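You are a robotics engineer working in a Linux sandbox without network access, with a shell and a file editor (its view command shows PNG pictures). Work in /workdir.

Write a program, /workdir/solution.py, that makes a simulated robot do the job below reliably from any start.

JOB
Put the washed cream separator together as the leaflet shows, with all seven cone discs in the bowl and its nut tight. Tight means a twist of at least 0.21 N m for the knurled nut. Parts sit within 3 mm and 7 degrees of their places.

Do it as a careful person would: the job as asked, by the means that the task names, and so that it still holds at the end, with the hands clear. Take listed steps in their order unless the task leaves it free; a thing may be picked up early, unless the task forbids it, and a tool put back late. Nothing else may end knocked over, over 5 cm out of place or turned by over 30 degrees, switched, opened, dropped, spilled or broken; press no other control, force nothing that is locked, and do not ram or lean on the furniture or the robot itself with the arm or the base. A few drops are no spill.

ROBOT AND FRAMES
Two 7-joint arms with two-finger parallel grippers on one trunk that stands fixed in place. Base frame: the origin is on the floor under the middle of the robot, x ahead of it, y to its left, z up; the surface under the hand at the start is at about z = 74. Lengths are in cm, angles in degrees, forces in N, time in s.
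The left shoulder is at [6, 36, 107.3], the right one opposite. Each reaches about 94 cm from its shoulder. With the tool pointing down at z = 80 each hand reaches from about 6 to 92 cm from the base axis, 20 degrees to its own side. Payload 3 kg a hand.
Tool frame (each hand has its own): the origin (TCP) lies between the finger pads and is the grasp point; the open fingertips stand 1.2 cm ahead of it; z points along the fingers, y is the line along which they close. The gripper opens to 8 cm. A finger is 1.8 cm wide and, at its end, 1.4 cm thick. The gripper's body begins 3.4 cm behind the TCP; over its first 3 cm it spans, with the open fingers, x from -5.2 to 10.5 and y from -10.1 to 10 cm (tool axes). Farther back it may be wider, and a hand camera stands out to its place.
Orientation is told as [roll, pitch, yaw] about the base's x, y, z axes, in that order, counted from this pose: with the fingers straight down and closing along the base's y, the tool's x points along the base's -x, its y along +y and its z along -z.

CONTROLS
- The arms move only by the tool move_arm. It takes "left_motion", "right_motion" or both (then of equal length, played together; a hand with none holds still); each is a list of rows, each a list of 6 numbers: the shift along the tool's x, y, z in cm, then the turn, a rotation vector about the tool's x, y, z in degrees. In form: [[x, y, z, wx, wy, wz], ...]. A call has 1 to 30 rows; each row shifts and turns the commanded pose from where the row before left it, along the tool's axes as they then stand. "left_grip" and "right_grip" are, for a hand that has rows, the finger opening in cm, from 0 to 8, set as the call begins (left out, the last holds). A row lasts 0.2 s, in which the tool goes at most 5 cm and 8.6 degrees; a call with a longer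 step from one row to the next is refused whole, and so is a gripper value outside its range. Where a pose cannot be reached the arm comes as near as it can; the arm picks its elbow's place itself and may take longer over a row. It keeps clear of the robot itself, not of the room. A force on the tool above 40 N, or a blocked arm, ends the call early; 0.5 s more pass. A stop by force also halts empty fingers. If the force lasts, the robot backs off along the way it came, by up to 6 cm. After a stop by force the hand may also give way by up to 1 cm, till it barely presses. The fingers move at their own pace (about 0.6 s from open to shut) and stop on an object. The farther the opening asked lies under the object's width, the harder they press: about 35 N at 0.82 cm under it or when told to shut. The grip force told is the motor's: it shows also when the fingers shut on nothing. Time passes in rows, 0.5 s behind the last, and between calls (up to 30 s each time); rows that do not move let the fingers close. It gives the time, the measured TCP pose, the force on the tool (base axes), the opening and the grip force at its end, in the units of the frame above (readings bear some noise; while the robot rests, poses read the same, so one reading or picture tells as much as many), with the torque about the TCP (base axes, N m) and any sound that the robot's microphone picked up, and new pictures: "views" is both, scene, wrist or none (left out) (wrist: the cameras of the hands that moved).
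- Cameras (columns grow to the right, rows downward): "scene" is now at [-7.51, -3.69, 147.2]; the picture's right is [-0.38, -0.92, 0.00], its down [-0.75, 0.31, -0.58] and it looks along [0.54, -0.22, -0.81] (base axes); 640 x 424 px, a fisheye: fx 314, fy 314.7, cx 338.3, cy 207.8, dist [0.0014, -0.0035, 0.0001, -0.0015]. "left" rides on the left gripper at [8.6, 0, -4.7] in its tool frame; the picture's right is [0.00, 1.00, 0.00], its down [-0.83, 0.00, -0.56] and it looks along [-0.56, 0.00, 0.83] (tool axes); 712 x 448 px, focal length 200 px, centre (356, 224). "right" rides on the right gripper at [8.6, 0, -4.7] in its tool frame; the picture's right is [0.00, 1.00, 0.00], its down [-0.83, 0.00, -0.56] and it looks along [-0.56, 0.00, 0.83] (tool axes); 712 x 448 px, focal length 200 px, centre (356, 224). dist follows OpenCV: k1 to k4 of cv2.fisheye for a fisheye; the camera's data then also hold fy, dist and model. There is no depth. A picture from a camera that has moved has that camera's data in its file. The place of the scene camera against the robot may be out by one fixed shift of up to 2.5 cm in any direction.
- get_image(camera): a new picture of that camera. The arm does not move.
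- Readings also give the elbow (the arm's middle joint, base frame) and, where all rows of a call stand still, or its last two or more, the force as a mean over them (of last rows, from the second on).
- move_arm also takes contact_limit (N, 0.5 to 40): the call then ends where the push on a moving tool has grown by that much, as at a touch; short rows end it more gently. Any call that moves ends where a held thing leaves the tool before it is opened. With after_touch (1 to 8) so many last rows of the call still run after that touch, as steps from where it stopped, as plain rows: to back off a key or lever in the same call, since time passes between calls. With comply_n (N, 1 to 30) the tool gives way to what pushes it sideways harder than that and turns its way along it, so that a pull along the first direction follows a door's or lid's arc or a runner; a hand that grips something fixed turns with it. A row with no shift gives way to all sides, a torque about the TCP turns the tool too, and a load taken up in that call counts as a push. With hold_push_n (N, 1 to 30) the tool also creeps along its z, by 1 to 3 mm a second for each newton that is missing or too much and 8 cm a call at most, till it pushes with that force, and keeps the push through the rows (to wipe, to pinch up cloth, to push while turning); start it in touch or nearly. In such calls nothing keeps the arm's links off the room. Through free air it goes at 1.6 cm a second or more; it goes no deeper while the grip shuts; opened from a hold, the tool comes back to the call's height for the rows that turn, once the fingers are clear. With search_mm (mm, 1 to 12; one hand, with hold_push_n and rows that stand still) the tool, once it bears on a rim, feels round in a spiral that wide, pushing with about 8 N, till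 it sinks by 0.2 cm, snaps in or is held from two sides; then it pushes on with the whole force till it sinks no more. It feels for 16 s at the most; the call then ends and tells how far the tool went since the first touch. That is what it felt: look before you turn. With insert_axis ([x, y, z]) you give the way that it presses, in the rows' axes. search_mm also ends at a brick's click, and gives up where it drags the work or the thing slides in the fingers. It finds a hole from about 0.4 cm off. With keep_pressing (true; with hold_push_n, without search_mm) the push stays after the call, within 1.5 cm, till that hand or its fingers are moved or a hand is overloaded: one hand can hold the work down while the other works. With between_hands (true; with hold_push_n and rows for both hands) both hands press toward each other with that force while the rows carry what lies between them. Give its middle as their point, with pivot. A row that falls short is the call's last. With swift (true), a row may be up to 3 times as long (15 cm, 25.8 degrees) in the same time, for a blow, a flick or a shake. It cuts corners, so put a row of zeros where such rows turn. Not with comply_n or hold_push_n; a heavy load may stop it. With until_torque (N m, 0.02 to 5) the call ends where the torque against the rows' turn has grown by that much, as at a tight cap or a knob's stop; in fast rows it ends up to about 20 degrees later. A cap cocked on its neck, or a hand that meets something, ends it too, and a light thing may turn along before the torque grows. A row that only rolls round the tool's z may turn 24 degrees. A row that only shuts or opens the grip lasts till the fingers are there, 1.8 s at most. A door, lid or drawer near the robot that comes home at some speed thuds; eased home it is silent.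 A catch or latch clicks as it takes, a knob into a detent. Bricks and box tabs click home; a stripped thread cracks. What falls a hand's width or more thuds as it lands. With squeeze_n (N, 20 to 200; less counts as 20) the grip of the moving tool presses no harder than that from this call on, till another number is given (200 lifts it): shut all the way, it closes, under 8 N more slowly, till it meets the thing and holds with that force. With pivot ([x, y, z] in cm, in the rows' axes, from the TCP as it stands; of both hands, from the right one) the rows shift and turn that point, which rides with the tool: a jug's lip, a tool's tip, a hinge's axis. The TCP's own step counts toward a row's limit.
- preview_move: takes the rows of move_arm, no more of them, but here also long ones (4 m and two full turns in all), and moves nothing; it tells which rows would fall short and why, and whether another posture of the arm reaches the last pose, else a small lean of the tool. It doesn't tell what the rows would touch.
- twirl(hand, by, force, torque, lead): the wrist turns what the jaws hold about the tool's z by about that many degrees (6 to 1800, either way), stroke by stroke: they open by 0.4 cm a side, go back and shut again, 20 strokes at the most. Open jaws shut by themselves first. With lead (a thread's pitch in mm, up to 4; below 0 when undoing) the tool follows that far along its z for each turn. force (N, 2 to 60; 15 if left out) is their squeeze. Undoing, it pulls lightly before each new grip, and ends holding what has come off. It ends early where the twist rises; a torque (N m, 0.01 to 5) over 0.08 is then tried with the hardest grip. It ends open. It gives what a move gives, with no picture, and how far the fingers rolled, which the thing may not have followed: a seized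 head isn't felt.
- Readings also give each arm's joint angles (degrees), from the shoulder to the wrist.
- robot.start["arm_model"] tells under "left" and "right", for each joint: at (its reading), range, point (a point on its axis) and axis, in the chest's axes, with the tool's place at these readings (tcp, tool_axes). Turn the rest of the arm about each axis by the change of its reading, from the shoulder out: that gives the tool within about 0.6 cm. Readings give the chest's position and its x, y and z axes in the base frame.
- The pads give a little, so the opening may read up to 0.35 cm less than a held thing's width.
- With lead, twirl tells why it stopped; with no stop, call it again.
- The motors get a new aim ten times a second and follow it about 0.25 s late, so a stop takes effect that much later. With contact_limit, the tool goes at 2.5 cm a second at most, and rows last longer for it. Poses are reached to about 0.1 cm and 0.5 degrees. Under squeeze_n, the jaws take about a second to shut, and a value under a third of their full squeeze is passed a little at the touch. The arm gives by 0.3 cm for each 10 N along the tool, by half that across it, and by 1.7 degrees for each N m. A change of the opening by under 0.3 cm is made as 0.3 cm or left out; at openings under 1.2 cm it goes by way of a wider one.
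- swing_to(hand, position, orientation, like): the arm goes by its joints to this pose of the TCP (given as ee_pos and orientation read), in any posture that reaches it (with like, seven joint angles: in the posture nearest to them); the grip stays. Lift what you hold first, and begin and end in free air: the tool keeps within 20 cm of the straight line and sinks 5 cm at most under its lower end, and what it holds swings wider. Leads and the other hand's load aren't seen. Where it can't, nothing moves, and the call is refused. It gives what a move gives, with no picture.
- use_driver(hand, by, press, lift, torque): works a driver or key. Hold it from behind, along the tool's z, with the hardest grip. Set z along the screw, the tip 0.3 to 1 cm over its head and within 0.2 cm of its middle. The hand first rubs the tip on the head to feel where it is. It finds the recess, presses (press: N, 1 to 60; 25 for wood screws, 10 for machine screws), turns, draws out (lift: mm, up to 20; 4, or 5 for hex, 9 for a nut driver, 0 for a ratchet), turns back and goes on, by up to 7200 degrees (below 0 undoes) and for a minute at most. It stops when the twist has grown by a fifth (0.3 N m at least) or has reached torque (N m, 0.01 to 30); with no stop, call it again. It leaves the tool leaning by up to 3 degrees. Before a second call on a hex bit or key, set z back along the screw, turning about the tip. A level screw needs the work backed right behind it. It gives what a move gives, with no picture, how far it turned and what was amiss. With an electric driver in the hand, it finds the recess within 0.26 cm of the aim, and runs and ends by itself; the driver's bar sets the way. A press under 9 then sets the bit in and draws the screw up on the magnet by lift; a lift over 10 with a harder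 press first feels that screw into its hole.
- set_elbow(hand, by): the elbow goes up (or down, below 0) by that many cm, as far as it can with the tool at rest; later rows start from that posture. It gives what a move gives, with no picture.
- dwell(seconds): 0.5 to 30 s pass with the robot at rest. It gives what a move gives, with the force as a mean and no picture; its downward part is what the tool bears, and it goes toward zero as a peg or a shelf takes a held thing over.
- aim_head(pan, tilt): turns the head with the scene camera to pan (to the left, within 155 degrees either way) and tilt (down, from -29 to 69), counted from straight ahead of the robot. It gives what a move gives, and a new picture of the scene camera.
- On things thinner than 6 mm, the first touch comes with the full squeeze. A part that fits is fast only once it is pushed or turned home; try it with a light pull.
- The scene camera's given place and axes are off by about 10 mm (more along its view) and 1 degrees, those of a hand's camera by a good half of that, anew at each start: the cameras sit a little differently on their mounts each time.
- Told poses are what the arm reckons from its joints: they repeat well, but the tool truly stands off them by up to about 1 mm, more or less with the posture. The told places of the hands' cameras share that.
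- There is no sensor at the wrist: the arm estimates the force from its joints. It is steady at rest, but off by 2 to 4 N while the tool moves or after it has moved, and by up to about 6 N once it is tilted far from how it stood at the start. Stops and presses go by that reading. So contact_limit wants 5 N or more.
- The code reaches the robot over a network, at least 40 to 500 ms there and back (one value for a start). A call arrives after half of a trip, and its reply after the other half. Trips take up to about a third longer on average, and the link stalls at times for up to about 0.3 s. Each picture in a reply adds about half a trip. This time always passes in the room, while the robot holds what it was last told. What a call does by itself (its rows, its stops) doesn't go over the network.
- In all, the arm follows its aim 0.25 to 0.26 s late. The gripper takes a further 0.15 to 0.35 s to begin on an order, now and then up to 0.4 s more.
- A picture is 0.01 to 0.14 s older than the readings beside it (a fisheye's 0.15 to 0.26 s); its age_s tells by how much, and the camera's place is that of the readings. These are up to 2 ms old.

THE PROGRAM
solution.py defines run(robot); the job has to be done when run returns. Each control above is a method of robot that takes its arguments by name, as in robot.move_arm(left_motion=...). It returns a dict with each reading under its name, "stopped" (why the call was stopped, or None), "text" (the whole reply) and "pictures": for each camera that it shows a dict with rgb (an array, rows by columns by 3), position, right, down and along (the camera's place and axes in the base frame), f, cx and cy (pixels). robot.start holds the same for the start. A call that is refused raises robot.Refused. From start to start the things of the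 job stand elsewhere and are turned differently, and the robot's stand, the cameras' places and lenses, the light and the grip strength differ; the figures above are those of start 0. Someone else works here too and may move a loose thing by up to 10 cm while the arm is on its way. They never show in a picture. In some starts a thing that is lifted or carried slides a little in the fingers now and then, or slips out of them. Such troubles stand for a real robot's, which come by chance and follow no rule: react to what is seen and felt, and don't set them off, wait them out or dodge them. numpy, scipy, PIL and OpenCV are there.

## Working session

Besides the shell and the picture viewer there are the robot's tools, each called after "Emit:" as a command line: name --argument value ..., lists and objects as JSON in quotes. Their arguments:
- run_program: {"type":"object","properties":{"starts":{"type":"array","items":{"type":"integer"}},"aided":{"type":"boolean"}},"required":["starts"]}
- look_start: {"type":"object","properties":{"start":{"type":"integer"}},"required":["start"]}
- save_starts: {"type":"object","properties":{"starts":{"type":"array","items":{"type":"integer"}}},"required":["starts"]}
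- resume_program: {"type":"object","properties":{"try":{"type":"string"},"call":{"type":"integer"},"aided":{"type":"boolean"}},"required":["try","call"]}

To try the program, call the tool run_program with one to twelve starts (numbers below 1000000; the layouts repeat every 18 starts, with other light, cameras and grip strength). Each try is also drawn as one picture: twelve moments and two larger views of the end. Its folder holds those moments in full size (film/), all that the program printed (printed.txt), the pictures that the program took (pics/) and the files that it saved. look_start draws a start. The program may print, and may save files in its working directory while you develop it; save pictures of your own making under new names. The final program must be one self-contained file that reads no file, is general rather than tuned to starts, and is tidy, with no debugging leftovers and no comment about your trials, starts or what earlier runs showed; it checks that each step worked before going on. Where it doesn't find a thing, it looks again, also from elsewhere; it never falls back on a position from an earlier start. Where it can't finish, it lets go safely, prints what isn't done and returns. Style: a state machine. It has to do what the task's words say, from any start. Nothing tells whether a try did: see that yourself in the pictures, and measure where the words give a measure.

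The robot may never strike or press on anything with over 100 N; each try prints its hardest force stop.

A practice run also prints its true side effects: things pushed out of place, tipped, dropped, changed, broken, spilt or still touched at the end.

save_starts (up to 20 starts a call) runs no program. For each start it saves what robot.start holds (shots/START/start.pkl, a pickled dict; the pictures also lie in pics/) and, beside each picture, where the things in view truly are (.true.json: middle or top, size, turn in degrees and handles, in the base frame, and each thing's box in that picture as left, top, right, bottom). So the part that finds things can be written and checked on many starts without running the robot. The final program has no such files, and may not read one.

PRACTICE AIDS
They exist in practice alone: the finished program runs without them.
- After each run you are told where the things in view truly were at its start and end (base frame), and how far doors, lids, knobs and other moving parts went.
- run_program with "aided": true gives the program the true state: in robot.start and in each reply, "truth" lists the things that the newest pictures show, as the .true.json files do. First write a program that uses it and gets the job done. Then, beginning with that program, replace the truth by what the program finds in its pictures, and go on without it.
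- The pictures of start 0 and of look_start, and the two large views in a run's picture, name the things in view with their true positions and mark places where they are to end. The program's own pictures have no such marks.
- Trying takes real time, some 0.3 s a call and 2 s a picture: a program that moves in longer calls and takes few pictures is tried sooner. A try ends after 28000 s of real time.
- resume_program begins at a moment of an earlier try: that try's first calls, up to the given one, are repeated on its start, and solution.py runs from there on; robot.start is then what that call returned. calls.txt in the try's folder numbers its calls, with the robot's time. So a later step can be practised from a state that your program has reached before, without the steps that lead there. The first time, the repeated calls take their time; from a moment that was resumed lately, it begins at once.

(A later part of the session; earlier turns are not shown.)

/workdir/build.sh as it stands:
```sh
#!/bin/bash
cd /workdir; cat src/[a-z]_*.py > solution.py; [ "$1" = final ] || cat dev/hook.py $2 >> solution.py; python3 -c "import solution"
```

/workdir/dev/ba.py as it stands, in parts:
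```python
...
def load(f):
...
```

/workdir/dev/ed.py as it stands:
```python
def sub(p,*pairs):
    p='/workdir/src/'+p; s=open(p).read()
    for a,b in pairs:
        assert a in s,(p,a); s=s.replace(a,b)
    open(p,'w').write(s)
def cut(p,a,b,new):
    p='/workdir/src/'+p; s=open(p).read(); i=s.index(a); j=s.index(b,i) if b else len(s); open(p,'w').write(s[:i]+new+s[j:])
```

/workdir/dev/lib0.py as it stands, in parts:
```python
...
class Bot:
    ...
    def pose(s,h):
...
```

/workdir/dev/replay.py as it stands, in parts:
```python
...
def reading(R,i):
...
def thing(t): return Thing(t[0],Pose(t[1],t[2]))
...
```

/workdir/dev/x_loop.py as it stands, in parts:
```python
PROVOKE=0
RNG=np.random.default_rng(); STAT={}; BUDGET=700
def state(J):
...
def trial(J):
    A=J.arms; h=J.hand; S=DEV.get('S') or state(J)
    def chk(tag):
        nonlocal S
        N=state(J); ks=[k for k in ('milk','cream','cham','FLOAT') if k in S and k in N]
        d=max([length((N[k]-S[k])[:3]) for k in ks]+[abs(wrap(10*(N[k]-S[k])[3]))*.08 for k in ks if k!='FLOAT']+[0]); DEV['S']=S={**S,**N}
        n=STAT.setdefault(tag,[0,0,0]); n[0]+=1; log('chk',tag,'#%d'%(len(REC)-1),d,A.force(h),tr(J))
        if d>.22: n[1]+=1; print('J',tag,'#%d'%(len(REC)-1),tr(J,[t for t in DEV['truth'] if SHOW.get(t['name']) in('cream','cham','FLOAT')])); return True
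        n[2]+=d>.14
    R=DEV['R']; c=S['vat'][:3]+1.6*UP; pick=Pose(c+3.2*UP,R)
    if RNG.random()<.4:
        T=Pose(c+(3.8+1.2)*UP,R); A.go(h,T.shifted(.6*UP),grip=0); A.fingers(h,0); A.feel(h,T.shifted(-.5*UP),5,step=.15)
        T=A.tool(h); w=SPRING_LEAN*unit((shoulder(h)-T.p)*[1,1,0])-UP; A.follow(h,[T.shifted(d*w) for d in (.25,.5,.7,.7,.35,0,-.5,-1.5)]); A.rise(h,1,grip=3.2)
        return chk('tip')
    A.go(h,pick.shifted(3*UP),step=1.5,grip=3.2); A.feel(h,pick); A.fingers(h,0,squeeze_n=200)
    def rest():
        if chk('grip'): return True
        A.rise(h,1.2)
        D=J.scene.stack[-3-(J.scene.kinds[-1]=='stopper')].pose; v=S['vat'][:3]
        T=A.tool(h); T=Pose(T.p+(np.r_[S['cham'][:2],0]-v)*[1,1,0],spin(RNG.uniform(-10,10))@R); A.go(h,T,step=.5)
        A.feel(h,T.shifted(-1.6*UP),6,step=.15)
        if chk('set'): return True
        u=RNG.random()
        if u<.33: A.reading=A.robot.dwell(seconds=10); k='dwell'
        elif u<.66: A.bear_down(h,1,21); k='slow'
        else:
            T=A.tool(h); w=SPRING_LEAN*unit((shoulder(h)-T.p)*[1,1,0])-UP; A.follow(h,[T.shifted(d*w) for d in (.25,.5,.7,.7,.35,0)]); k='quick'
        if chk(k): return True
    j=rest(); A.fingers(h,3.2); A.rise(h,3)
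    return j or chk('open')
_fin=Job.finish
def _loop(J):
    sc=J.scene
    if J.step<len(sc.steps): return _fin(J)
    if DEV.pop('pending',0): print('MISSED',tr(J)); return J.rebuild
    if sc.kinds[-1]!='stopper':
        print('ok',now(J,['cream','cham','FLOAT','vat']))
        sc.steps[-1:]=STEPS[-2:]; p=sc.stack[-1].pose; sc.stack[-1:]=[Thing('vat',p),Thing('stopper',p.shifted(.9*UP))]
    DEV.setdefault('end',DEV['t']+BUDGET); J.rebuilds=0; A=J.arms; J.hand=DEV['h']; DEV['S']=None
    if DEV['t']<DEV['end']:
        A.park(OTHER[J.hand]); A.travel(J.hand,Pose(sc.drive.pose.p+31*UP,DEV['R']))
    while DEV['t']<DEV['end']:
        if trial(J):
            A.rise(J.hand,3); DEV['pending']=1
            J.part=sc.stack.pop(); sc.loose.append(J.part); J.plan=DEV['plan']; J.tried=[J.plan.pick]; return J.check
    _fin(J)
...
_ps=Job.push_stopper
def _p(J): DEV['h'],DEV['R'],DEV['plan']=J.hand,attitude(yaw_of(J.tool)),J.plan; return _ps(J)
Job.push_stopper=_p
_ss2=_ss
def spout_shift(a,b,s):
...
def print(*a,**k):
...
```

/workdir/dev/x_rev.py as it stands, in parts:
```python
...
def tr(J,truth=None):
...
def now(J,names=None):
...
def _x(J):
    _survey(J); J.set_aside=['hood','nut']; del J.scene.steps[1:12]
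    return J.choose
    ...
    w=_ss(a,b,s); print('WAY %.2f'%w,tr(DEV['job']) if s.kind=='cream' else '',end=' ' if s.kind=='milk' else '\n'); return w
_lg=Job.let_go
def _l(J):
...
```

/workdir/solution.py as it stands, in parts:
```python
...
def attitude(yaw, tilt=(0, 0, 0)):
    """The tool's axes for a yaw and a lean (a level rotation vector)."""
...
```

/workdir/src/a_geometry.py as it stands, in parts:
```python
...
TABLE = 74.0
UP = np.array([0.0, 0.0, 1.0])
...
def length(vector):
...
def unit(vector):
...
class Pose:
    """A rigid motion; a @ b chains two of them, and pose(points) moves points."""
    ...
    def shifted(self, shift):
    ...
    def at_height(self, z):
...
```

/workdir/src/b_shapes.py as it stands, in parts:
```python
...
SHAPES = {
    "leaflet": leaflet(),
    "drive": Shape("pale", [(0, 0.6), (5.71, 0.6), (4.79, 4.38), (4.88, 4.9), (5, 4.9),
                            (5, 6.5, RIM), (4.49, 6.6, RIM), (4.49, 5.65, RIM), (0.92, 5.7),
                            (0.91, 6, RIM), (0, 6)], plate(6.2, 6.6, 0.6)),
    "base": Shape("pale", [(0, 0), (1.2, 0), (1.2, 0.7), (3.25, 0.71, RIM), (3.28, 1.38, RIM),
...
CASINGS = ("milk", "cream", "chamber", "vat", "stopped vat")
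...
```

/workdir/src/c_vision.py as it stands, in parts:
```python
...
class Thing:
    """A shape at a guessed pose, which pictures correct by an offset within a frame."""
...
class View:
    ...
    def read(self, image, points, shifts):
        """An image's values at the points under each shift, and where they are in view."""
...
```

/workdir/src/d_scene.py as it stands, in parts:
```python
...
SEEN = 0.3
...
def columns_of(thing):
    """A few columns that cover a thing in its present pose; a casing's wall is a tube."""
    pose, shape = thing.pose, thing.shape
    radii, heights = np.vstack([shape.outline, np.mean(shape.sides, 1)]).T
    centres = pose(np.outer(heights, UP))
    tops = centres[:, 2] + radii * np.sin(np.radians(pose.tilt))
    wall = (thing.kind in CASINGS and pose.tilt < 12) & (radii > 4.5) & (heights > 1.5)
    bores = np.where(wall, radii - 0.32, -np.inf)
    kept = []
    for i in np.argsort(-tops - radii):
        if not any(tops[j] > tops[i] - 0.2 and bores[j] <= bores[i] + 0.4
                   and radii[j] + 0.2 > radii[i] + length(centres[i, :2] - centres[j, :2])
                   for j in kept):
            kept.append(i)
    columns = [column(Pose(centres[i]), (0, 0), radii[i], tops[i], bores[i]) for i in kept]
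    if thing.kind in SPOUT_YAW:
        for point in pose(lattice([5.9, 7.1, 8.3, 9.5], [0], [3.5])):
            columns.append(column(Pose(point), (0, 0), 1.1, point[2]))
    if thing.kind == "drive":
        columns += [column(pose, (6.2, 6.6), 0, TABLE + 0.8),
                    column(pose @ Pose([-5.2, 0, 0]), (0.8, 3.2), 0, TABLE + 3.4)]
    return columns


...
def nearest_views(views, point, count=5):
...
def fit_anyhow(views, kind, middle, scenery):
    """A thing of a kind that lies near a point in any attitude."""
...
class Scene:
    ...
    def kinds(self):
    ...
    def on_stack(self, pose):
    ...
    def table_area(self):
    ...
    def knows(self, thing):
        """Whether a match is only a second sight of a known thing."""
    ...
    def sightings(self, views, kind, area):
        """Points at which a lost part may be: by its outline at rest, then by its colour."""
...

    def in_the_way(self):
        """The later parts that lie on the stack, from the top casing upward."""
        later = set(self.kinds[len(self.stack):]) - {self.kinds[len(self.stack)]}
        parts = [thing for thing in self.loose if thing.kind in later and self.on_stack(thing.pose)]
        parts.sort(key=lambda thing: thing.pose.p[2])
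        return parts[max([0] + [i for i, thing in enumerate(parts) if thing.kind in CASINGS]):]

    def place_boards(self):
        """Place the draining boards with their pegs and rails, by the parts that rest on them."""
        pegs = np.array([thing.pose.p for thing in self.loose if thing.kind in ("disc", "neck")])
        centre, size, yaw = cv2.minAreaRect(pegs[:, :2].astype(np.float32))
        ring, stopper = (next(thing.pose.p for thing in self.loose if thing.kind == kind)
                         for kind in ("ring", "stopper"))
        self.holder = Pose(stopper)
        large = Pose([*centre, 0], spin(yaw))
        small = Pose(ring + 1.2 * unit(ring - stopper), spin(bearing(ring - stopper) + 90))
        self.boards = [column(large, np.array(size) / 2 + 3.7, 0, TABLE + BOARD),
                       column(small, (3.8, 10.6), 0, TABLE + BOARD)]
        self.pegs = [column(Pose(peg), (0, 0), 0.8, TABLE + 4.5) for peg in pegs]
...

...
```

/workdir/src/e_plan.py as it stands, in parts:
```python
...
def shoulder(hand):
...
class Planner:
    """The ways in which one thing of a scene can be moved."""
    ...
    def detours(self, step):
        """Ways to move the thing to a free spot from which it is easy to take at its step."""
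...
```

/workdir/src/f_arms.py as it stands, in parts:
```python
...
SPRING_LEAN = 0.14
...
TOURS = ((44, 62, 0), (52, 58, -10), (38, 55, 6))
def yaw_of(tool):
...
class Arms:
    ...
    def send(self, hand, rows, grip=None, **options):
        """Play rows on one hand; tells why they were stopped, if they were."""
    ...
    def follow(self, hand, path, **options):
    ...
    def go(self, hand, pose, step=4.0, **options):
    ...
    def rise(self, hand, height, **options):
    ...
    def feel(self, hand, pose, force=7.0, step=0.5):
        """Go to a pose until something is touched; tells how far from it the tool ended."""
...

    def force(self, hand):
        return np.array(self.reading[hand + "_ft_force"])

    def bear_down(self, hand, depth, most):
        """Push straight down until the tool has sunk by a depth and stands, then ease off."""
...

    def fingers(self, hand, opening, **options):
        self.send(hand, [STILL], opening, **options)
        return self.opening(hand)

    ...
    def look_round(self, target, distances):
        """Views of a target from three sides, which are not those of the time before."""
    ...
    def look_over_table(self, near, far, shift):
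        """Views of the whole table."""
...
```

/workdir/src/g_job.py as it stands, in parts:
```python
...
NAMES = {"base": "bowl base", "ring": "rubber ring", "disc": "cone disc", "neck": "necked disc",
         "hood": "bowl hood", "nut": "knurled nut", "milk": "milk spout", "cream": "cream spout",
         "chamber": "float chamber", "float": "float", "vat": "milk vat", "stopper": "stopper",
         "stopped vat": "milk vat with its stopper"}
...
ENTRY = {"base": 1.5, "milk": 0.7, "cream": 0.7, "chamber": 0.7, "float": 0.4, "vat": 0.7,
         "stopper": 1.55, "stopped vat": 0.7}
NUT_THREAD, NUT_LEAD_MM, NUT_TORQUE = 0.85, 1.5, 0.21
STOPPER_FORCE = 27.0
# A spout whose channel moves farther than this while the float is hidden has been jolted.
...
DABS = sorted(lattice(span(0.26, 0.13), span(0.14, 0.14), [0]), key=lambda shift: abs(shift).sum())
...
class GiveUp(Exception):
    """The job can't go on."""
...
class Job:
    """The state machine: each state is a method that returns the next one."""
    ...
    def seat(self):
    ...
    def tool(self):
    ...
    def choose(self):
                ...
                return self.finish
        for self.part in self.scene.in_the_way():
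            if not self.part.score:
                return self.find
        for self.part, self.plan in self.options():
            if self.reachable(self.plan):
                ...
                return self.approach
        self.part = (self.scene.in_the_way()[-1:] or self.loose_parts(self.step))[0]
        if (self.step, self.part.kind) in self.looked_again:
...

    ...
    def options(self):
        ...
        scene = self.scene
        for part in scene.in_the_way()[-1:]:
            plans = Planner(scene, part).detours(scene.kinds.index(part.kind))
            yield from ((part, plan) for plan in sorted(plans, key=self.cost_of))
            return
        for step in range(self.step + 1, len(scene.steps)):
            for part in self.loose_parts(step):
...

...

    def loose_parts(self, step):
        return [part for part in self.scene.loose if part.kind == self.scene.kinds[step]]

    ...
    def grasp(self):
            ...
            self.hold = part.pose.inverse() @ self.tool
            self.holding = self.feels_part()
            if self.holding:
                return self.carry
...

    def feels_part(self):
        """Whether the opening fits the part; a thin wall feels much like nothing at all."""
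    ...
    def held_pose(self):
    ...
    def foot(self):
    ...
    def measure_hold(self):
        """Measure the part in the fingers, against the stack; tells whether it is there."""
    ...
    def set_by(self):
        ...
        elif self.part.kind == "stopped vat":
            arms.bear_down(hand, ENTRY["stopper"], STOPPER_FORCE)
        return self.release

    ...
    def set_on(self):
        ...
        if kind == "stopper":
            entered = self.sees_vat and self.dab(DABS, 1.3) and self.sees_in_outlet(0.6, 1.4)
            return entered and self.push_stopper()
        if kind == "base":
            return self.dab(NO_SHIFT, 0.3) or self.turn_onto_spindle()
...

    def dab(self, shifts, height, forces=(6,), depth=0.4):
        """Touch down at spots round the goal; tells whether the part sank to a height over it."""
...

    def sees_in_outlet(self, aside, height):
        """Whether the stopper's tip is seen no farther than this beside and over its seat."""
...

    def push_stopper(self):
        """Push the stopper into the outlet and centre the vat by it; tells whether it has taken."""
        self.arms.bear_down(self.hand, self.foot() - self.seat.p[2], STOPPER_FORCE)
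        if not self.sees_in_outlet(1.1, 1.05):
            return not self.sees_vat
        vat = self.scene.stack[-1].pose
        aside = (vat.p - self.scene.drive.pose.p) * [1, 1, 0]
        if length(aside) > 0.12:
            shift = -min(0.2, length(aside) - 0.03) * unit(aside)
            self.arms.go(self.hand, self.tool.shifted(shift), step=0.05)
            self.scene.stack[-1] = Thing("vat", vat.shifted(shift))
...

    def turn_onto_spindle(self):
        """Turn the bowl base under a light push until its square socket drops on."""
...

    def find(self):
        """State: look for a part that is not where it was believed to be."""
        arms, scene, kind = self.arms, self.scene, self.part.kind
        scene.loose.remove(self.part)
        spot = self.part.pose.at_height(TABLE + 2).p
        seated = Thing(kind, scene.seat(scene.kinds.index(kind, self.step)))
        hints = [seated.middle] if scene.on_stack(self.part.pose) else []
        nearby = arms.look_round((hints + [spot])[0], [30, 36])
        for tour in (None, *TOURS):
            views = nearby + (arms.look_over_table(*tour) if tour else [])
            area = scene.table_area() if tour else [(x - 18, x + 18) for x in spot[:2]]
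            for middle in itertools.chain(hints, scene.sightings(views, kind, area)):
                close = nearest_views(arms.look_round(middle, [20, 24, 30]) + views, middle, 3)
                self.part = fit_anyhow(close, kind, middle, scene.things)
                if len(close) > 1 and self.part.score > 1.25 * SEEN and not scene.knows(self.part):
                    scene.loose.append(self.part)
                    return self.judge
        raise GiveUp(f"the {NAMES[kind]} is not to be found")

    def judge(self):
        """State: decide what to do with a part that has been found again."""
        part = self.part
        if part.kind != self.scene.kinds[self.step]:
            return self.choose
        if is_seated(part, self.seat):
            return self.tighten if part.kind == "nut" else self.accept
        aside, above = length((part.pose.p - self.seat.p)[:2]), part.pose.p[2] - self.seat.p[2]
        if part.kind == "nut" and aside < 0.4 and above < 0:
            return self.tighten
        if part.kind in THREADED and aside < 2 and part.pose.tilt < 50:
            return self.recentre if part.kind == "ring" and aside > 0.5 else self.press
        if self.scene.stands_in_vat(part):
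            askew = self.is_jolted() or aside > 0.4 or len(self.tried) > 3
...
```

```bash
cd /workdir && for s in 135 138; do echo == $s; grep -n "" runs/066_start$s/log.txt | sed -n '/rebuild -> choose/,$p' | cut -d: -f2- | cut -c1-170 | head -$([ $s = 135 ] && echo 34 || echo 62); done
```

```text
== 135
  !! rebuild -> choose #230 w 7.96
  !! choose -> find #230 w 7.96
  #247 anyhow stopped vat 3 at [ 65.9  -17.02  95.53] -> [ 65.85 -17.28  95.62] tilt 0 score 0.56 err [-0.15 -0.08  1.22] truetilt 0
  !! find -> judge #248 w 7.96
  !! judge -> choose #248 w 7.96
STEP 2 stopped vat try 1 #249 t 404 real 621 right across [ 65.84 -17.28  91.37] 15/0 -0/0 cost 0.05 ASIDE [ 65.9  -39.02  73.98]
  #250 refit stopped vat score 0.55 d [ 0.04  0.01 -0.02] rot [-0.  0.  0.] err [-0.11 -0.06  1.2 ] truetilt 0
  #254 move_arm [ 65.89 -23.72 101.38] w 0.00 stopped in row 4 (right hand): the held thing left the tool 
  #255 refit_held stopped vat score 0.00 d [ 0.03 -0.03 -0.01] rot [-0.2  0.2 -0. ] err [-0.16 -6.57  3.34] truetilt 0
  !! carry -> lost #256 w 0.00
  !! lost -> find #258 w 3.20
  #275 anyhow stopped vat 3 at [ 91.21 -22.26  78.22] -> [ 93.33 -21.35  79.84] tilt 0 score 0.08 err [44.93 25.75  2.74] truetilt 0
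  #284 anyhow stopped vat 3 at [ 42.53 -10.52  77.6 ] -> [38.85 -8.11 78.97] tilt 0 score 0.01 err [-9.55 38.99  1.87] truetilt 0
  #299 anyhow stopped vat 3 at [ 48.25 -47.25  78.29] -> [ 48.28 -47.2   78.31] tilt 0 score 0.53 err [-0.12 -0.1   1.21] truetilt 0
  !! find -> judge #300 w 8.00
  !! judge -> choose #300 w 8.00
  !! choose -> find #300 w 8.00
  #317 anyhow chamber 3 at [ 65.9  -17.02  90.3 ] -> [ 63.92 -17.53  87.59] tilt 0 score 0.14 err [17.12 17.37 11.89] truetilt 180
  #326 anyhow chamber 3 at [ 47.48 -34.64  76.71] -> [ 46.67 -34.99  75.74] tilt 179 score 0.74 err [-0.13 -0.09  0.04] truetilt 180
  !! find -> judge #327 w 8.00
  !! judge -> choose #327 w 8.00
  !! choose -> find #327 w 8.00
  #344 anyhow float 3 at [ 65.9  -17.02  90.48] -> [ 63.88 -17.59  87.46] tilt 0 score 0.13 err [15.88 19.11 12.66] truetilt 0
  #353 anyhow float 3 at [ 42.14 -19.7   75.05] -> [ 40.43 -21.98  76.51] tilt 61 score 0.09 err [-7.57 14.72  1.71] truetilt 0
  #368 anyhow float 3 at [ 65.9  -17.02  90.48] -> [ 63.5  -18.16  89.49] tilt 0 score 0.08 err [15.5  18.54 14.69] truetilt 0
  #377 anyhow float 3 at [ 59.46 -81.42  77.77] -> [ 59.87 -82.32  78.88] tilt 0 score 0.02 err [ 11.87 -45.62   4.08] truetilt 0
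  #387 anyhow float 3 at [92.8   3.48 79.61] -> [93.48  3.49 77.84] tilt 34 score 0.19 err [45.48 40.19  3.04] truetilt 0
  #402 anyhow float 3 at [ 65.9  -17.02  90.48] -> [ 63.85 -18.    88.23] tilt 11 score 0.11 err [15.85 18.7  13.43] truetilt 0
  #412 anyhow float 3 at [92.53  3.16 79.7 ] -> [93.72  3.44 77.53] tilt 37 score 0.20 err [45.72 40.14  2.73] truetilt 0
  #422 anyhow float 3 at [ 67.7  -81.76  78.33] -> [ 65.99 -82.46  78.32] tilt 0 score 0.02 err [ 17.99 -45.76   3.52] truetilt 0
  #437 anyhow float 3 at [ 65.9  -17.02  90.48] -> [ 63.84 -18.26  88.71] tilt 11 score 0.10 err [15.84 18.44 13.91] truetilt 0
  #446 anyhow float 3 at [ 54.68 -78.91  78.42] -> [ 57.09 -80.79  80.05] tilt 0 score 0.02 err [  9.09 -44.09   5.25] truetilt 0
  #456 anyhow float 3 at [92.55  3.17 79.72] -> [93.92  3.43 77.46] tilt 40 score 0.20 err [45.92 40.13  2.66] truetilt 0
== 138
  !! rebuild -> choose #244 w 7.96
  !! choose -> find #244 w 7.96
  #261 anyhow stopped vat 3 at [ 61.   -16.99  95.53] -> [ 61.05 -17.1   95.56] tilt 0 score 0.61 err [ 0.05 -0.    1.16] truetilt 0
  !! find -> judge #262 w 7.96
  !! judge -> choose #262 w 7.96
STEP 2 stopped vat try 1 #263 t 391 real 641 right across [ 61.04 -17.1   91.31] 15/0 -8/0 cost 0.00 ASIDE [ 67.05 -44.98  73.97]
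  #264 refit stopped vat score 0.58 d [-0.    0.02 -0.02] rot [0. 0. 0.] err [0.04 0.01 1.13] truetilt 0
  #268 move_arm [ 62.4  -23.53 101.47] w 0.00 stopped in row 4 (right hand): the held thing left the tool 
  #269 refit_held stopped vat score 0.00 d [-0.01  0.01 -0.01] rot [-0.3  0.   0. ] err [ 1.39 -6.47  3.42] truetilt 0
  !! carry -> lost #270 w 0.00
  !! lost -> find #272 w 3.20
  #273 move_arm [ 57.54 -17.83  98.15] w 8.00  in row 10 (right hand): the force on the tool passed its limit at 48 N (the readings are from after the stop) 
  #289 anyhow stopped vat 3 at [ 57.47 -31.61  77.27] -> [ 54.72 -30.47  78.29] tilt 0 score 0.64 err [0.02 0.03 1.19] truetilt 0
  !! find -> judge #290 w 7.98
  !! judge -> choose #290 w 7.98
  !! choose -> find #290 w 7.98
  #307 anyhow chamber 3 at [ 61.   -16.99  90.29] -> [ 61.06 -16.88  90.34] tilt 0 score 0.69 err [0.06 0.02 0.04] truetilt 0
  !! find -> judge #308 w 7.98
  !! judge -> choose #308 w 7.98
  !! choose -> find #308 w 7.98
  #325 anyhow float 3 at [ 61.   -16.99  90.48] -> [ 60.95 -16.84  90.56] tilt 0 score 0.74 err [0.05 0.06 0.06] truetilt 0
  !! find -> judge #326 w 7.98
  !! judge -> choose #326 w 7.98
STEP 2 float try 2 #327 t 478 real 762 right across [ 60.95 -16.84  89.76] -15/0 -8/0 cost 4.47 ASIDE [ 67.05 -42.98  73.97]
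  #328 refit float score 0.70 d [ 0.02  0.   -0.  ] rot [0. 0. 0.] err [0.07 0.06 0.05] truetilt 0
  #333 refit_held float score 0.59 d [-0.01  0.08  0.05] rot [0.  0.4 0. ] err [-0.04  0.02  0.11] truetilt 1
  #335 move_arm [ 67.07 -43.1   75.75] w 4.90 stopped in row 10 (right hand): TOUCH 
  foot 0.05 xy [ 0.02 -0.05]
STEP 2 chamber try 3 #339 t 504 real 785 right wall [ 61.06 -16.88  88.62] 15/0 22/0 cost 0.44 ASIDE [ 61.08 -56.99  73.97]
  #340 refit chamber score 0.69 d [-0.01 -0.02 -0.  ] rot [-0. -0. -0.] err [0.05 0.01 0.03] truetilt 0
  #345 refit_held chamber score 0.72 d [-0.02 -0.09  0.05] rot [-0.  -0.4  0.1] err [ 0.01  0.05 -0.  ] truetilt 0
  #347 move_arm [ 62.96 -61.43  76.98] w 0.30 stopped in row 9 (right hand): TOUCH 
  foot 0.04 xy [0.09 0.04]
STEP 2 cream try 4 #351 t 526 real 810 right channel [ 60.84 -17.12  84.88] 45/0 45/0 cost 0.18 
  #352 refit cream score 0.47 d [0.2  0.29 0.  ] rot [ 0.  -0.   0.8] err [-0.39  0.38 -0.02] truetilt 0
  #354 move_arm [ 56.05 -22.04  89.05] w 3.22 stopped in row 6 (right hand): TOUCH 
  #355 move_arm [ 56.1  -22.05  89.04] w 3.22 stopped in row 3 (right hand): TOUCH 
  !! grasp -> find #357 w 3.20
  #374 anyhow cream 3 at [ 61.   -16.99  87.08] -> [ 61.07 -16.83  87.12] tilt 0 score 0.69 err [0.01 0.01 0.03] truetilt 0
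  !! find -> judge #375 w 7.96
  !! judge -> choose #375 w 7.96
STEP 2 cream try 5 #376 t 559 real 851 right channel [ 61.06 -16.83  84.92] 60/0 45/0 cost 0.20 
  #377 refit cream score 0.62 d [-0.03 -0.03 -0.01] rot [0.  0.  0.1] err [-0.01 -0.03  0.02] truetilt 0
  #382 refit_held cream score 0.49 d [ 0.01 -0.01 -0.06] rot [ 0.1 -0.6 -0.5] err [ 0.02 -0.13  0.03] truetilt 0
  #385 refit_held cream score 0.52 d [ 0.01 -0.07 -0.02] rot [-0.  -0.1 -0.1] err [ 0.01 -0.09  0.03] truetilt 1
  #387 move_arm [ 55.94 -22.04  87.59] w 1.75 stopped in row 10 (right hand): TOUCH 
  foot 0.10 xy [ 0.11 -0.03]
  #390 refit_seated cream score 0.63 d [ 0.11  0.09 -0.03] rot [ 0.   0.2 -0.1] err [ 0.05  0.03 -0.04] truetilt 0
STEP 3 chamber try 1 #393 t 585 real 876 right wall [ 61.08 -56.99  73.97] 23/0 15/0 cost 0.22 
  #394 refit chamber score 0.77 d [0.1  0.07 0.01] rot [ 0. -0.  0.] err [-0.02 -0.02 -0.  ] truetilt 0
  #399 refit_held chamber score 0.66 d [-0.25  0.03 -0.01] rot [-0.1 -0.5 -0. ] err [ 0.03  0.   -0.03] truetilt 0
  #401 move_arm [ 62.2  -21.71  91.55] w 0.28 stopped in row 10 (right hand): TOUCH 
  foot 0.04 xy [ 0.05 -0.04]
  #404 refit_seated chamber score 0.63 d [ 0.02 -0.04 -0.  ] rot [-0.1 -0.   0. ] err [ 0.06 -0.   -0.01] truetilt 0
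STEP 4 float try 1 #407 t 607 real 901 right across [ 67.05 -42.98  73.97] -8/0 23/0 cost 0.26 
  #408 refit float score 0.65 d [ 0.11 -0.05 -0.  ] rot [-0.  0.  0.] err [ 0.06 -0.03 -0.03] truetilt 0
  #413 refit_held float score 0.54 d [0.02 0.01 0.02] rot [-0.2  0.2  0. ] err [0.03 0.02 0.01] truetilt 0
  #416 refit_held float score 0.58 d [ 0.    0.01 -0.03] rot [-0.1 -0.2  0. ] err [ 0.1   0.03 -0.01] truetilt 0
  foot 0.11 xy [-0.01  0.02]
  #421 refit_seated float score 0.69 d [-0.03  0.07  0.02] rot [ 0.4 -0.1 -0. ] err [ 0.07 -0.02 -0.  ] truetilt 0
STEP 5 stopped vat try 1 #427 t 632 real 926 right across [ 54.71 -30.48  74.04] 60/0 23/0 cost 2.30 
  #428 refit stopped vat score 0.60 d [ 0.01 -0.   -0.02] rot [-0.   0.   0.1] err [0.03 0.02 1.17] truetilt 0
```

```bash
cd /workdir && sed -n '/^STEP 5 stopped vat try 1 #427/,$p' runs/066_start138/log.txt | cut -c1-150 | head -24; python3 - <<'E'
import pickle,numpy as np
R=pickle.load(open('runs/066_start138/rec.pkl','rb'))
for i in list(range(264,276))+list(range(421,445)):
    n,k,r=R[i]
    if isinstance(r,dict) and n!='preview_move':
        if r.get('pictures'): print(i,[(t['name'][:7],t['centre'],t['tilt']) for t in r.get('truth',[]) if t['name'] in('milk vat','vat stopper','float chamber')])
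        else: print(i,r['right_ee_pos'],r['right_gripper_width'],r['right_ft_force'],r.get('sound',''))
E
```

```text
STEP 5 stopped vat try 1 #427 t 632 real 926 right across [ 54.71 -30.48  74.04] 60/0 23/0 cost 2.30 
  #428 refit stopped vat score 0.60 d [ 0.01 -0.   -0.02] rot [-0.   0.   0.1] err [0.03 0.02 1.17] truetilt 0
  #433 refit_held stopped vat score 0.49 d [ 0.02 -0.12  0.06] rot [ 0.   0.2 -0. ] err [ 0.09 -0.04  1.09] truetilt 0
  #435 move_arm [ 61.05 -16.93 100.37] w 1.63 stopped in row 4 (right hand): TOUCH 
  #436 move_arm [ 61.12 -16.91 100.35] w 1.63 stopped in row 6 (right hand): TOUCH 
  #439 move_arm [ 60.97 -16.98 100.35] w 1.63 stopped in row 4 (right hand): TOUCH 
  #440 move_arm [ 60.94 -17.1  100.38] w 1.63 stopped in row 6 (right hand): TOUCH 
  #443 move_arm [ 61.13 -16.84 100.35] w 1.63 stopped in row 4 (right hand): TOUCH 
  #444 move_arm [ 61.26 -16.83 100.33] w 1.63 stopped in row 6 (right hand): TOUCH 
  #447 move_arm [ 61.12 -17.11 100.39] w 1.63 stopped in row 4 (right hand): TOUCH 
  #448 move_arm [ 61.16 -17.09 100.38] w 1.63 stopped in row 5 (right hand): TOUCH 
  #451 move_arm [ 60.96 -16.78 100.39] w 1.63 stopped in row 4 (right hand): TOUCH 
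  #452 move_arm [ 60.99 -16.81 100.39] w 1.63 stopped in row 6 (right hand): TOUCH 
  #454 move_arm [ 60.73 -17.11 100.37] w 1.63 stopped in row 4 (right hand): TOUCH 
  #455 move_arm [ 60.83 -17.08 100.35] w 1.63 stopped in row 5 (right hand): TOUCH 
  #458 move_arm [ 61.31 -16.89 100.34] w 1.63 stopped in row 4 (right hand): TOUCH 
  #459 move_arm [ 61.31 -16.88 100.34] w 1.63 stopped in row 6 (right hand): TOUCH 
  #461 refit_held stopped vat score 0.53 d [ 0.1   0.01 -0.01] rot [ 0.9  2.4 -0. ] err [ 0.14 -0.    1.1 ] truetilt 3
  #463 move_arm [ 61.02 -16.97 100.38] w 1.63 stopped in row 3 (right hand): TOUCH 
  #464 move_arm [ 61.   -17.01 100.38] w 1.63 stopped in row 6 (right hand): TOUCH 
  #467 move_arm [ 60.91 -17.08 100.38] w 1.63 stopped in row 4 (right hand): TOUCH 
  #468 move_arm [ 60.9  -17.07 100.38] w 1.63 stopped in row 5 (right hand): TOUCH 
  #471 move_arm [ 61.1  -17.01 100.36] w 1.63 stopped in row 4 (right hand): TOUCH 
  #472 move_arm [ 61.16 -17.02 100.38] w 1.63 stopped in row 5 (right hand): TOUCH 
264 [('float c', [61.1, -17.1, 90.3], 0), ('milk va', [61.0, -17.1, 94.4], 0)]
265 [61.07, -17.2, 102.15] 3.22 [-0.2, 1.2, -1.1] 
266 [61.03, -17.06, 99.16] 3.22 [0.5, 0.9, -0.8] 
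267 [61.04, -17.04, 99.19] 1.63 [0.8, 0.7, -0.3] 
268 [62.4, -23.53, 101.47] 0.0 [-0.4, -0.5, 0.8] 
269 [('float c', [61.0, -17.1, 90.3], 0), ('milk va', [61.0, -17.1, 94.4], 0)]
270 [62.4, -23.54, 101.46] 3.2 [-1.0, -0.8, -0.1] 
271 [62.37, -23.56, 107.47] 3.2 [0.1, 0.1, -1.7] 
273 [57.54, -17.83, 98.15] 8.0 [-0.6, -0.6, 3.2] 
274 [('float c', [61.3, -16.7, 90.3], 0), ('milk va', [60.6, -17.0, 95.1], 10)]
421 [('float c', [61.0, -17.0, 90.3], 0), ('milk va', [54.7, -30.5, 77.1], 0)]
423 [55.0, -17.04, 104.73] 7.98 [0.8, -0.5, -1.2] 
424 [('float c', [61.0, -17.0, 90.3], 0), ('milk va', [54.7, -30.5, 77.1], 0)]
425 [('float c', [61.0, -17.0, 90.3], 0), ('milk va', [54.7, -30.5, 77.1], 0)]
427 [54.77, -30.41, 89.98] 3.98 [-0.3, 0.5, -0.7] 
428 [('float c', [61.0, -17.0, 90.3], 0), ('milk va', [54.7, -30.5, 77.1], 0)]
429 [54.65, -30.51, 84.86] 3.98 [0.7, 0.1, -1.2] 
430 [54.83, -30.49, 81.97] 3.98 [1.1, 0.4, -0.3] 
431 [54.83, -30.49, 81.97] 1.63 [-0.1, 0.3, 0.1] 
432 [61.05, -17.1, 101.45] 1.63 [-0.5, -0.1, -1.4] 
433 [('float c', [62.6, -14.3, 89.8], 23), ('milk va', [60.9, -17.1, 96.6], 0)]
434 [61.03, -16.96, 100.4] 1.63 [0.3, 0.2, -1.2] 
435 [61.05, -16.93, 100.37] 1.63 [0.4, 0.3, -1.8] 
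436 [61.12, -16.91, 100.35] 1.63 [-0.1, -0.3, -2.1] 
437 [61.0, -16.9, 100.37] 1.63 [-0.1, -1.0, -1.8] 
438 [60.96, -17.01, 100.38] 1.63 [0.8, 1.0, -3.2] 
439 [60.97, -16.98, 100.35] 1.63 [0.9, 0.7, -1.4] 
440 [60.94, -17.1, 100.38] 1.63 [1.1, 0.3, -0.6] 
441 [60.94, -17.08, 100.38] 1.63 [1.4, 0.2, -0.5] 
442 [61.13, -16.84, 100.35] 1.63 [0.4, 0.7, -1.3] 
443 [61.13, -16.84, 100.35] 1.63 [-0.4, 0.5, -0.4] 
444 [61.26, -16.83, 100.33] 1.63 [-0.1, 0.9, -1.2] 
```

```bash
cd /workdir && python3 - <<'E'
exec(open('dev/ed.py').read())
G='g_job.py'; D='d_scene.py'; F='f_arms.py'
cut(D,'    def in_the_way(self):','    def place_boards','''    def uncovered(self):
        """The loose parts that lie on the stack, from the top casing upward."""
        parts = sorted((thing for thing in self.loose if self.on_stack(thing.pose)),
                       key=lambda thing: thing.pose.p[2])
        return parts[max([0] + [i for i, thing in enumerate(parts) if thing.kind in CASINGS]):]

''')
sub(D,('''    tops = centres[:, 2] + radii * np.sin(np.radians(pose.tilt))
    wall = (thing.kind in CASINGS and pose.tilt < 12) & (radii > 4.5) & (heights > 1.5)
''','''    hollow = thing.kind in CASINGS and pose.tilt < 15
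    wall = hollow & (radii > 4.5) & (heights > 1.5)
    tops = centres[:, 2] + radii * np.sin(np.radians(pose.tilt)) * np.where(hollow & ~wall, -1, 1)
'''))
cut(F,'    def force(self, hand):','    def fingers(self','''    def bear_down(self, hand, depth, force):
        """Push down in one stroke, slowly from just beyond a depth on, until a force is felt."""
        start = self.tool(hand)
        inward = SPRING_LEAN * unit((shoulder(hand) - start.p) * [1, 1, 0])
        drops = np.r_[np.linspace(0, depth + 0.7, 5)[1:], depth + np.arange(0.9, 2.2, 0.2)]
        self.follow(hand, [start.shifted((drop - min(drop / 2, depth)) * inward - drop * UP)
                           for drop in drops], contact_limit=force)

''')
sub(G,('STOPPER_FORCE = 27.0','STOPPER_FORCE = 24.0'),
('''        for self.part in self.scene.in_the_way():
            if not self.part.score:
                return self.find
''','''        for self.part in self.scene.uncovered():
            if not self.part.score:
                self.relocate()
'''),
('''        for part in scene.in_the_way()[-1:]:
            plans = Planner(scene, part).detours(scene.kinds.index(part.kind))
            yield from ((part, plan) for plan in sorted(plans, key=self.cost_of))
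            return
''','''        for part in scene.uncovered()[-1:]:
            if self.step_of(part) > self.step:
                plans = sorted(Planner(scene, part).detours(self.step_of(part)), key=self.cost_of)
                yield from ((part, plan) for plan in plans)
                return
'''),
("self.scene.in_the_way()[-1:] or","self.scene.uncovered()[-1:] or"),
('''    def loose_parts(self, step):''','''    def step_of(self, part):
        return self.scene.kinds.index(part.kind, self.step)

    def loose_parts(self, step):'''),
('''            self.holding = self.feels_part()
''','''            if self.scene.on_stack(part.pose) and self.feels_part():
                arms.rise(hand, 2)
            self.holding = self.feels_part()
'''),
('''            entered = self.sees_vat and self.dab(DABS, 1.3) and self.sees_in_outlet(0.6, 1.4)
            return entered and self.push_stopper()
''','''            return self.sees_vat and self.dab(DABS, 1.3) and self.push_stopper()
'''))
cut(G,'    def sees_in_outlet','    def turn_onto_spindle','''    def push_stopper(self):
        """If the stopper is seen in the outlet, push it home; tells whether it has sunk in."""
        held = self.measure_hold()
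        miss = self.held_pose().p - self.seat.p
        if not (held and self.sees_vat and length(miss[:2]) < 0.6 and miss[2] < 1.4):
            return False
        self.arms.bear_down(self.hand, miss[2], STOPPER_FORCE)
        return self.foot() < self.seat.p[2] + 1.05

''')
cut(G,'    def find(self):','    def judge','''    def find(self):
        """State: look for a part that is not where it was believed to be."""
        self.relocate()
        return self.judge

    def relocate(self):
        """Search for the part: at its seat if it was there, nearby, and then everywhere."""
        arms, scene, kind = self.arms, self.scene, self.part.kind
        scene.loose.remove(self.part)
        spot = self.part.pose.at_height(TABLE + 2).p
        seated = Thing(kind, scene.seat(self.step_of(self.part)))
        hints = [seated.middle] if scene.on_stack(self.part.pose) else []
        nearby = self.views_round(kind, (hints + [spot])[0], [30, 36])
        for tour in (None, *TOURS):
            views = nearby + (arms.look_over_table(*tour) if tour else [])
            area = scene.table_area() if tour else [(x - 18, x + 18) for x in spot[:2]]
            for middle in itertools.chain(hints, scene.sightings(views, kind, area)):
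                close = self.views_round(kind, middle, [20, 24, 30])
                close = nearest_views(close + views, middle, 3)
                self.part = fit_anyhow(close, kind, middle, scene.things)
                if len(close) > 1 and self.part.score > 1.25 * SEEN and not scene.knows(self.part):
                    return scene.loose.append(self.part)
        raise GiveUp(f"the {NAMES[kind]} is not to be found")

    def views_round(self, kind, middle, distances):
        """Views round a point, by ways that are clear of a part that may stand there."""
        self.scene.loose.append(Thing(kind, Pose(middle - SHAPES[kind].height / 2 * UP)))
        views = self.arms.look_round(middle, distances)
        self.scene.loose.pop()
        return views

''')
E
grep -n "arms.force\|self.force" src/*.py; sed -n '/def grasp/,/def feels_part/p' src/g_job.py
```

```text
    def grasp(self):
        """State: go down round the part and grip it; beside a flat one, down to the table."""
        arms, hand, grip, part = self.arms, self.hand, self.plan.grip, self.part
        pick = part.pose @ self.plan.hold
        back = unit(UP - pick.R[2, 1] * pick.R[:, 1])
        blocked = max(0, self.scene.ground(pick.p) - lowest_tip(pick, grip.before))
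        arms.feel(hand, pick.shifted((3 + blocked) * back))
        if blocked:
            arms.feel(hand, pick.shifted((0.4 + blocked) * back))
            short = arms.feel(hand, pick.shifted((blocked - 0.4) * back), 5, step=0.1) - 0.4
        else:
            short = arms.feel(hand, pick)
            if short > 0.25:
                short = arms.feel(hand, pick)
        if short < 0.45:
            squeeze = 25 if part.kind in ("disc", "neck", "float") else 200
            arms.fingers(hand, 2.6 if grip.style == "inside" else 0, squeeze_n=squeeze)
            self.hold = part.pose.inverse() @ self.tool
            if self.scene.on_stack(part.pose) and self.feels_part():
                arms.rise(hand, 2)
            self.holding = self.feels_part()
            if self.holding:
                return self.carry
            arms.fingers(hand, grip.before)
        arms.rise(hand, 8)
        return self.choose if len(self.tried) < 2 else self.find

    def feels_part(self):
```

```bash
cd /workdir && python3 - <<'E'
exec(open('dev/ed.py').read())
sub('g_job.py',('''                    return scene.loose.append(self.part)
''','''                    scene.loose.append(self.part)
                    return
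'''),('arms.bear_down(hand, ENTRY["stopper"], STOPPER_FORCE)','arms.bear_down(hand, 0.2, STOPPER_FORCE)'))
sub('f_arms.py',('np.arange(0.9, 2.2, 0.2)','np.arange(0.9, 3, 0.2)'))
s=open('dev/x_rev.py').read()
s=s.replace("J.set_aside=['hood','nut']; del J.scene.steps[1:12]","J.set_aside=['nut']; J.scene.steps[1:12]=[('hood',7.55)]")
i=s.index('_lg=Job.let_go'); s=s[:i]
open('dev/x_rev.py','w').write(s)
s=open('dev/x_loop.py').read()
i=s.index("    if RNG.random()<.4:"); j=s.index("_fin=Job.finish")
s=s[:i]+'''    A.go(h,pick.shifted(3*UP),step=1.5,grip=3.2); A.feel(h,pick); A.fingers(h,0,squeeze_n=200)
    j=False
    for i in range(6):
        A.send(h,[[0,0,.05*(-1)**i,0,0,RNG.uniform(-.3,.3)]]); A.reading=A.robot.dwell(seconds=8); j=chk('dwell')
        if j: break
    A.fingers(h,3.2); A.rise(h,3)
    return j or chk('open')
'''+s[j:]
s=s.replace("d,A.force(h),tr(J)","d,tr(J)").replace("BUDGET=700","BUDGET=450")
s=s.replace("def _p(J): DEV['h'],DEV['R'],DEV['plan']=J.hand,attitude(yaw_of(J.tool)),J.plan; return _ps(J)",
"""def _p(J):
    DEV['h'],DEV['R'],DEV['plan']=J.hand,attitude(yaw_of(J.tool)),J.plan; t=J.arms.reading['t']; r=_ps(J); DEV['was']=tr(J)
    print('push',r,'%.1fs foot %.2f'%(J.arms.reading['t']-t,J.foot()-J.seat.p[2]),J.arms.reading[J.hand+'_ft_force'],end=' '); return r""")
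s=s.replace("    DEV.setdefault('end',DEV['t']+BUDGET)","    if 'end' not in DEV: print(DEV['was'][DEV['was'].index('cream'):],'->',now(J,['cream','cham','FLOAT','vat','stop']))\n    DEV.setdefault('end',DEV['t']+BUDGET)")
open('dev/x_loop.py','w').write(s)
s=open('dev/t_reb.py').read()
E
cat dev/x_rev.py | tail -8; ./build.sh dev "dev/x_rev.py dev/x_loop.py" && python3 dev/unused.py; OMP_NUM_THREADS=1 timeout 500 python3 dev/t_reb.py 0 5 2>&1 | tail -5; grep -n "PROVOKE" solution.py
```

```text
_survey=Job.survey
def _x(J):
    _survey(J); J.set_aside=['nut']; J.scene.steps[1:12]=[('hood',7.55)]
    return J.choose
Job.survey=_x
_ss=spout_shift
def spout_shift(a,b,s):
    w=_ss(a,b,s); print('WAY %.2f'%w,tr(DEV['job']) if s.kind=='cream' else '',end=' ' if s.kind=='milk' else '\n'); return w
unused ['_', '__call__', '__init__', '__matmul__']
undefined []
0 ['r-0/0=True', 'l-0/0=True'] st:R* fl:R8(7)* ch:R* cr:R ch:R fl:R8 st:R  7
5 ['r0/0=True', 'l0/0=True'] st:R* fl:R* ch:R* cr:R ch:R fl:R st:R  7
2378:PROVOKE=0
```

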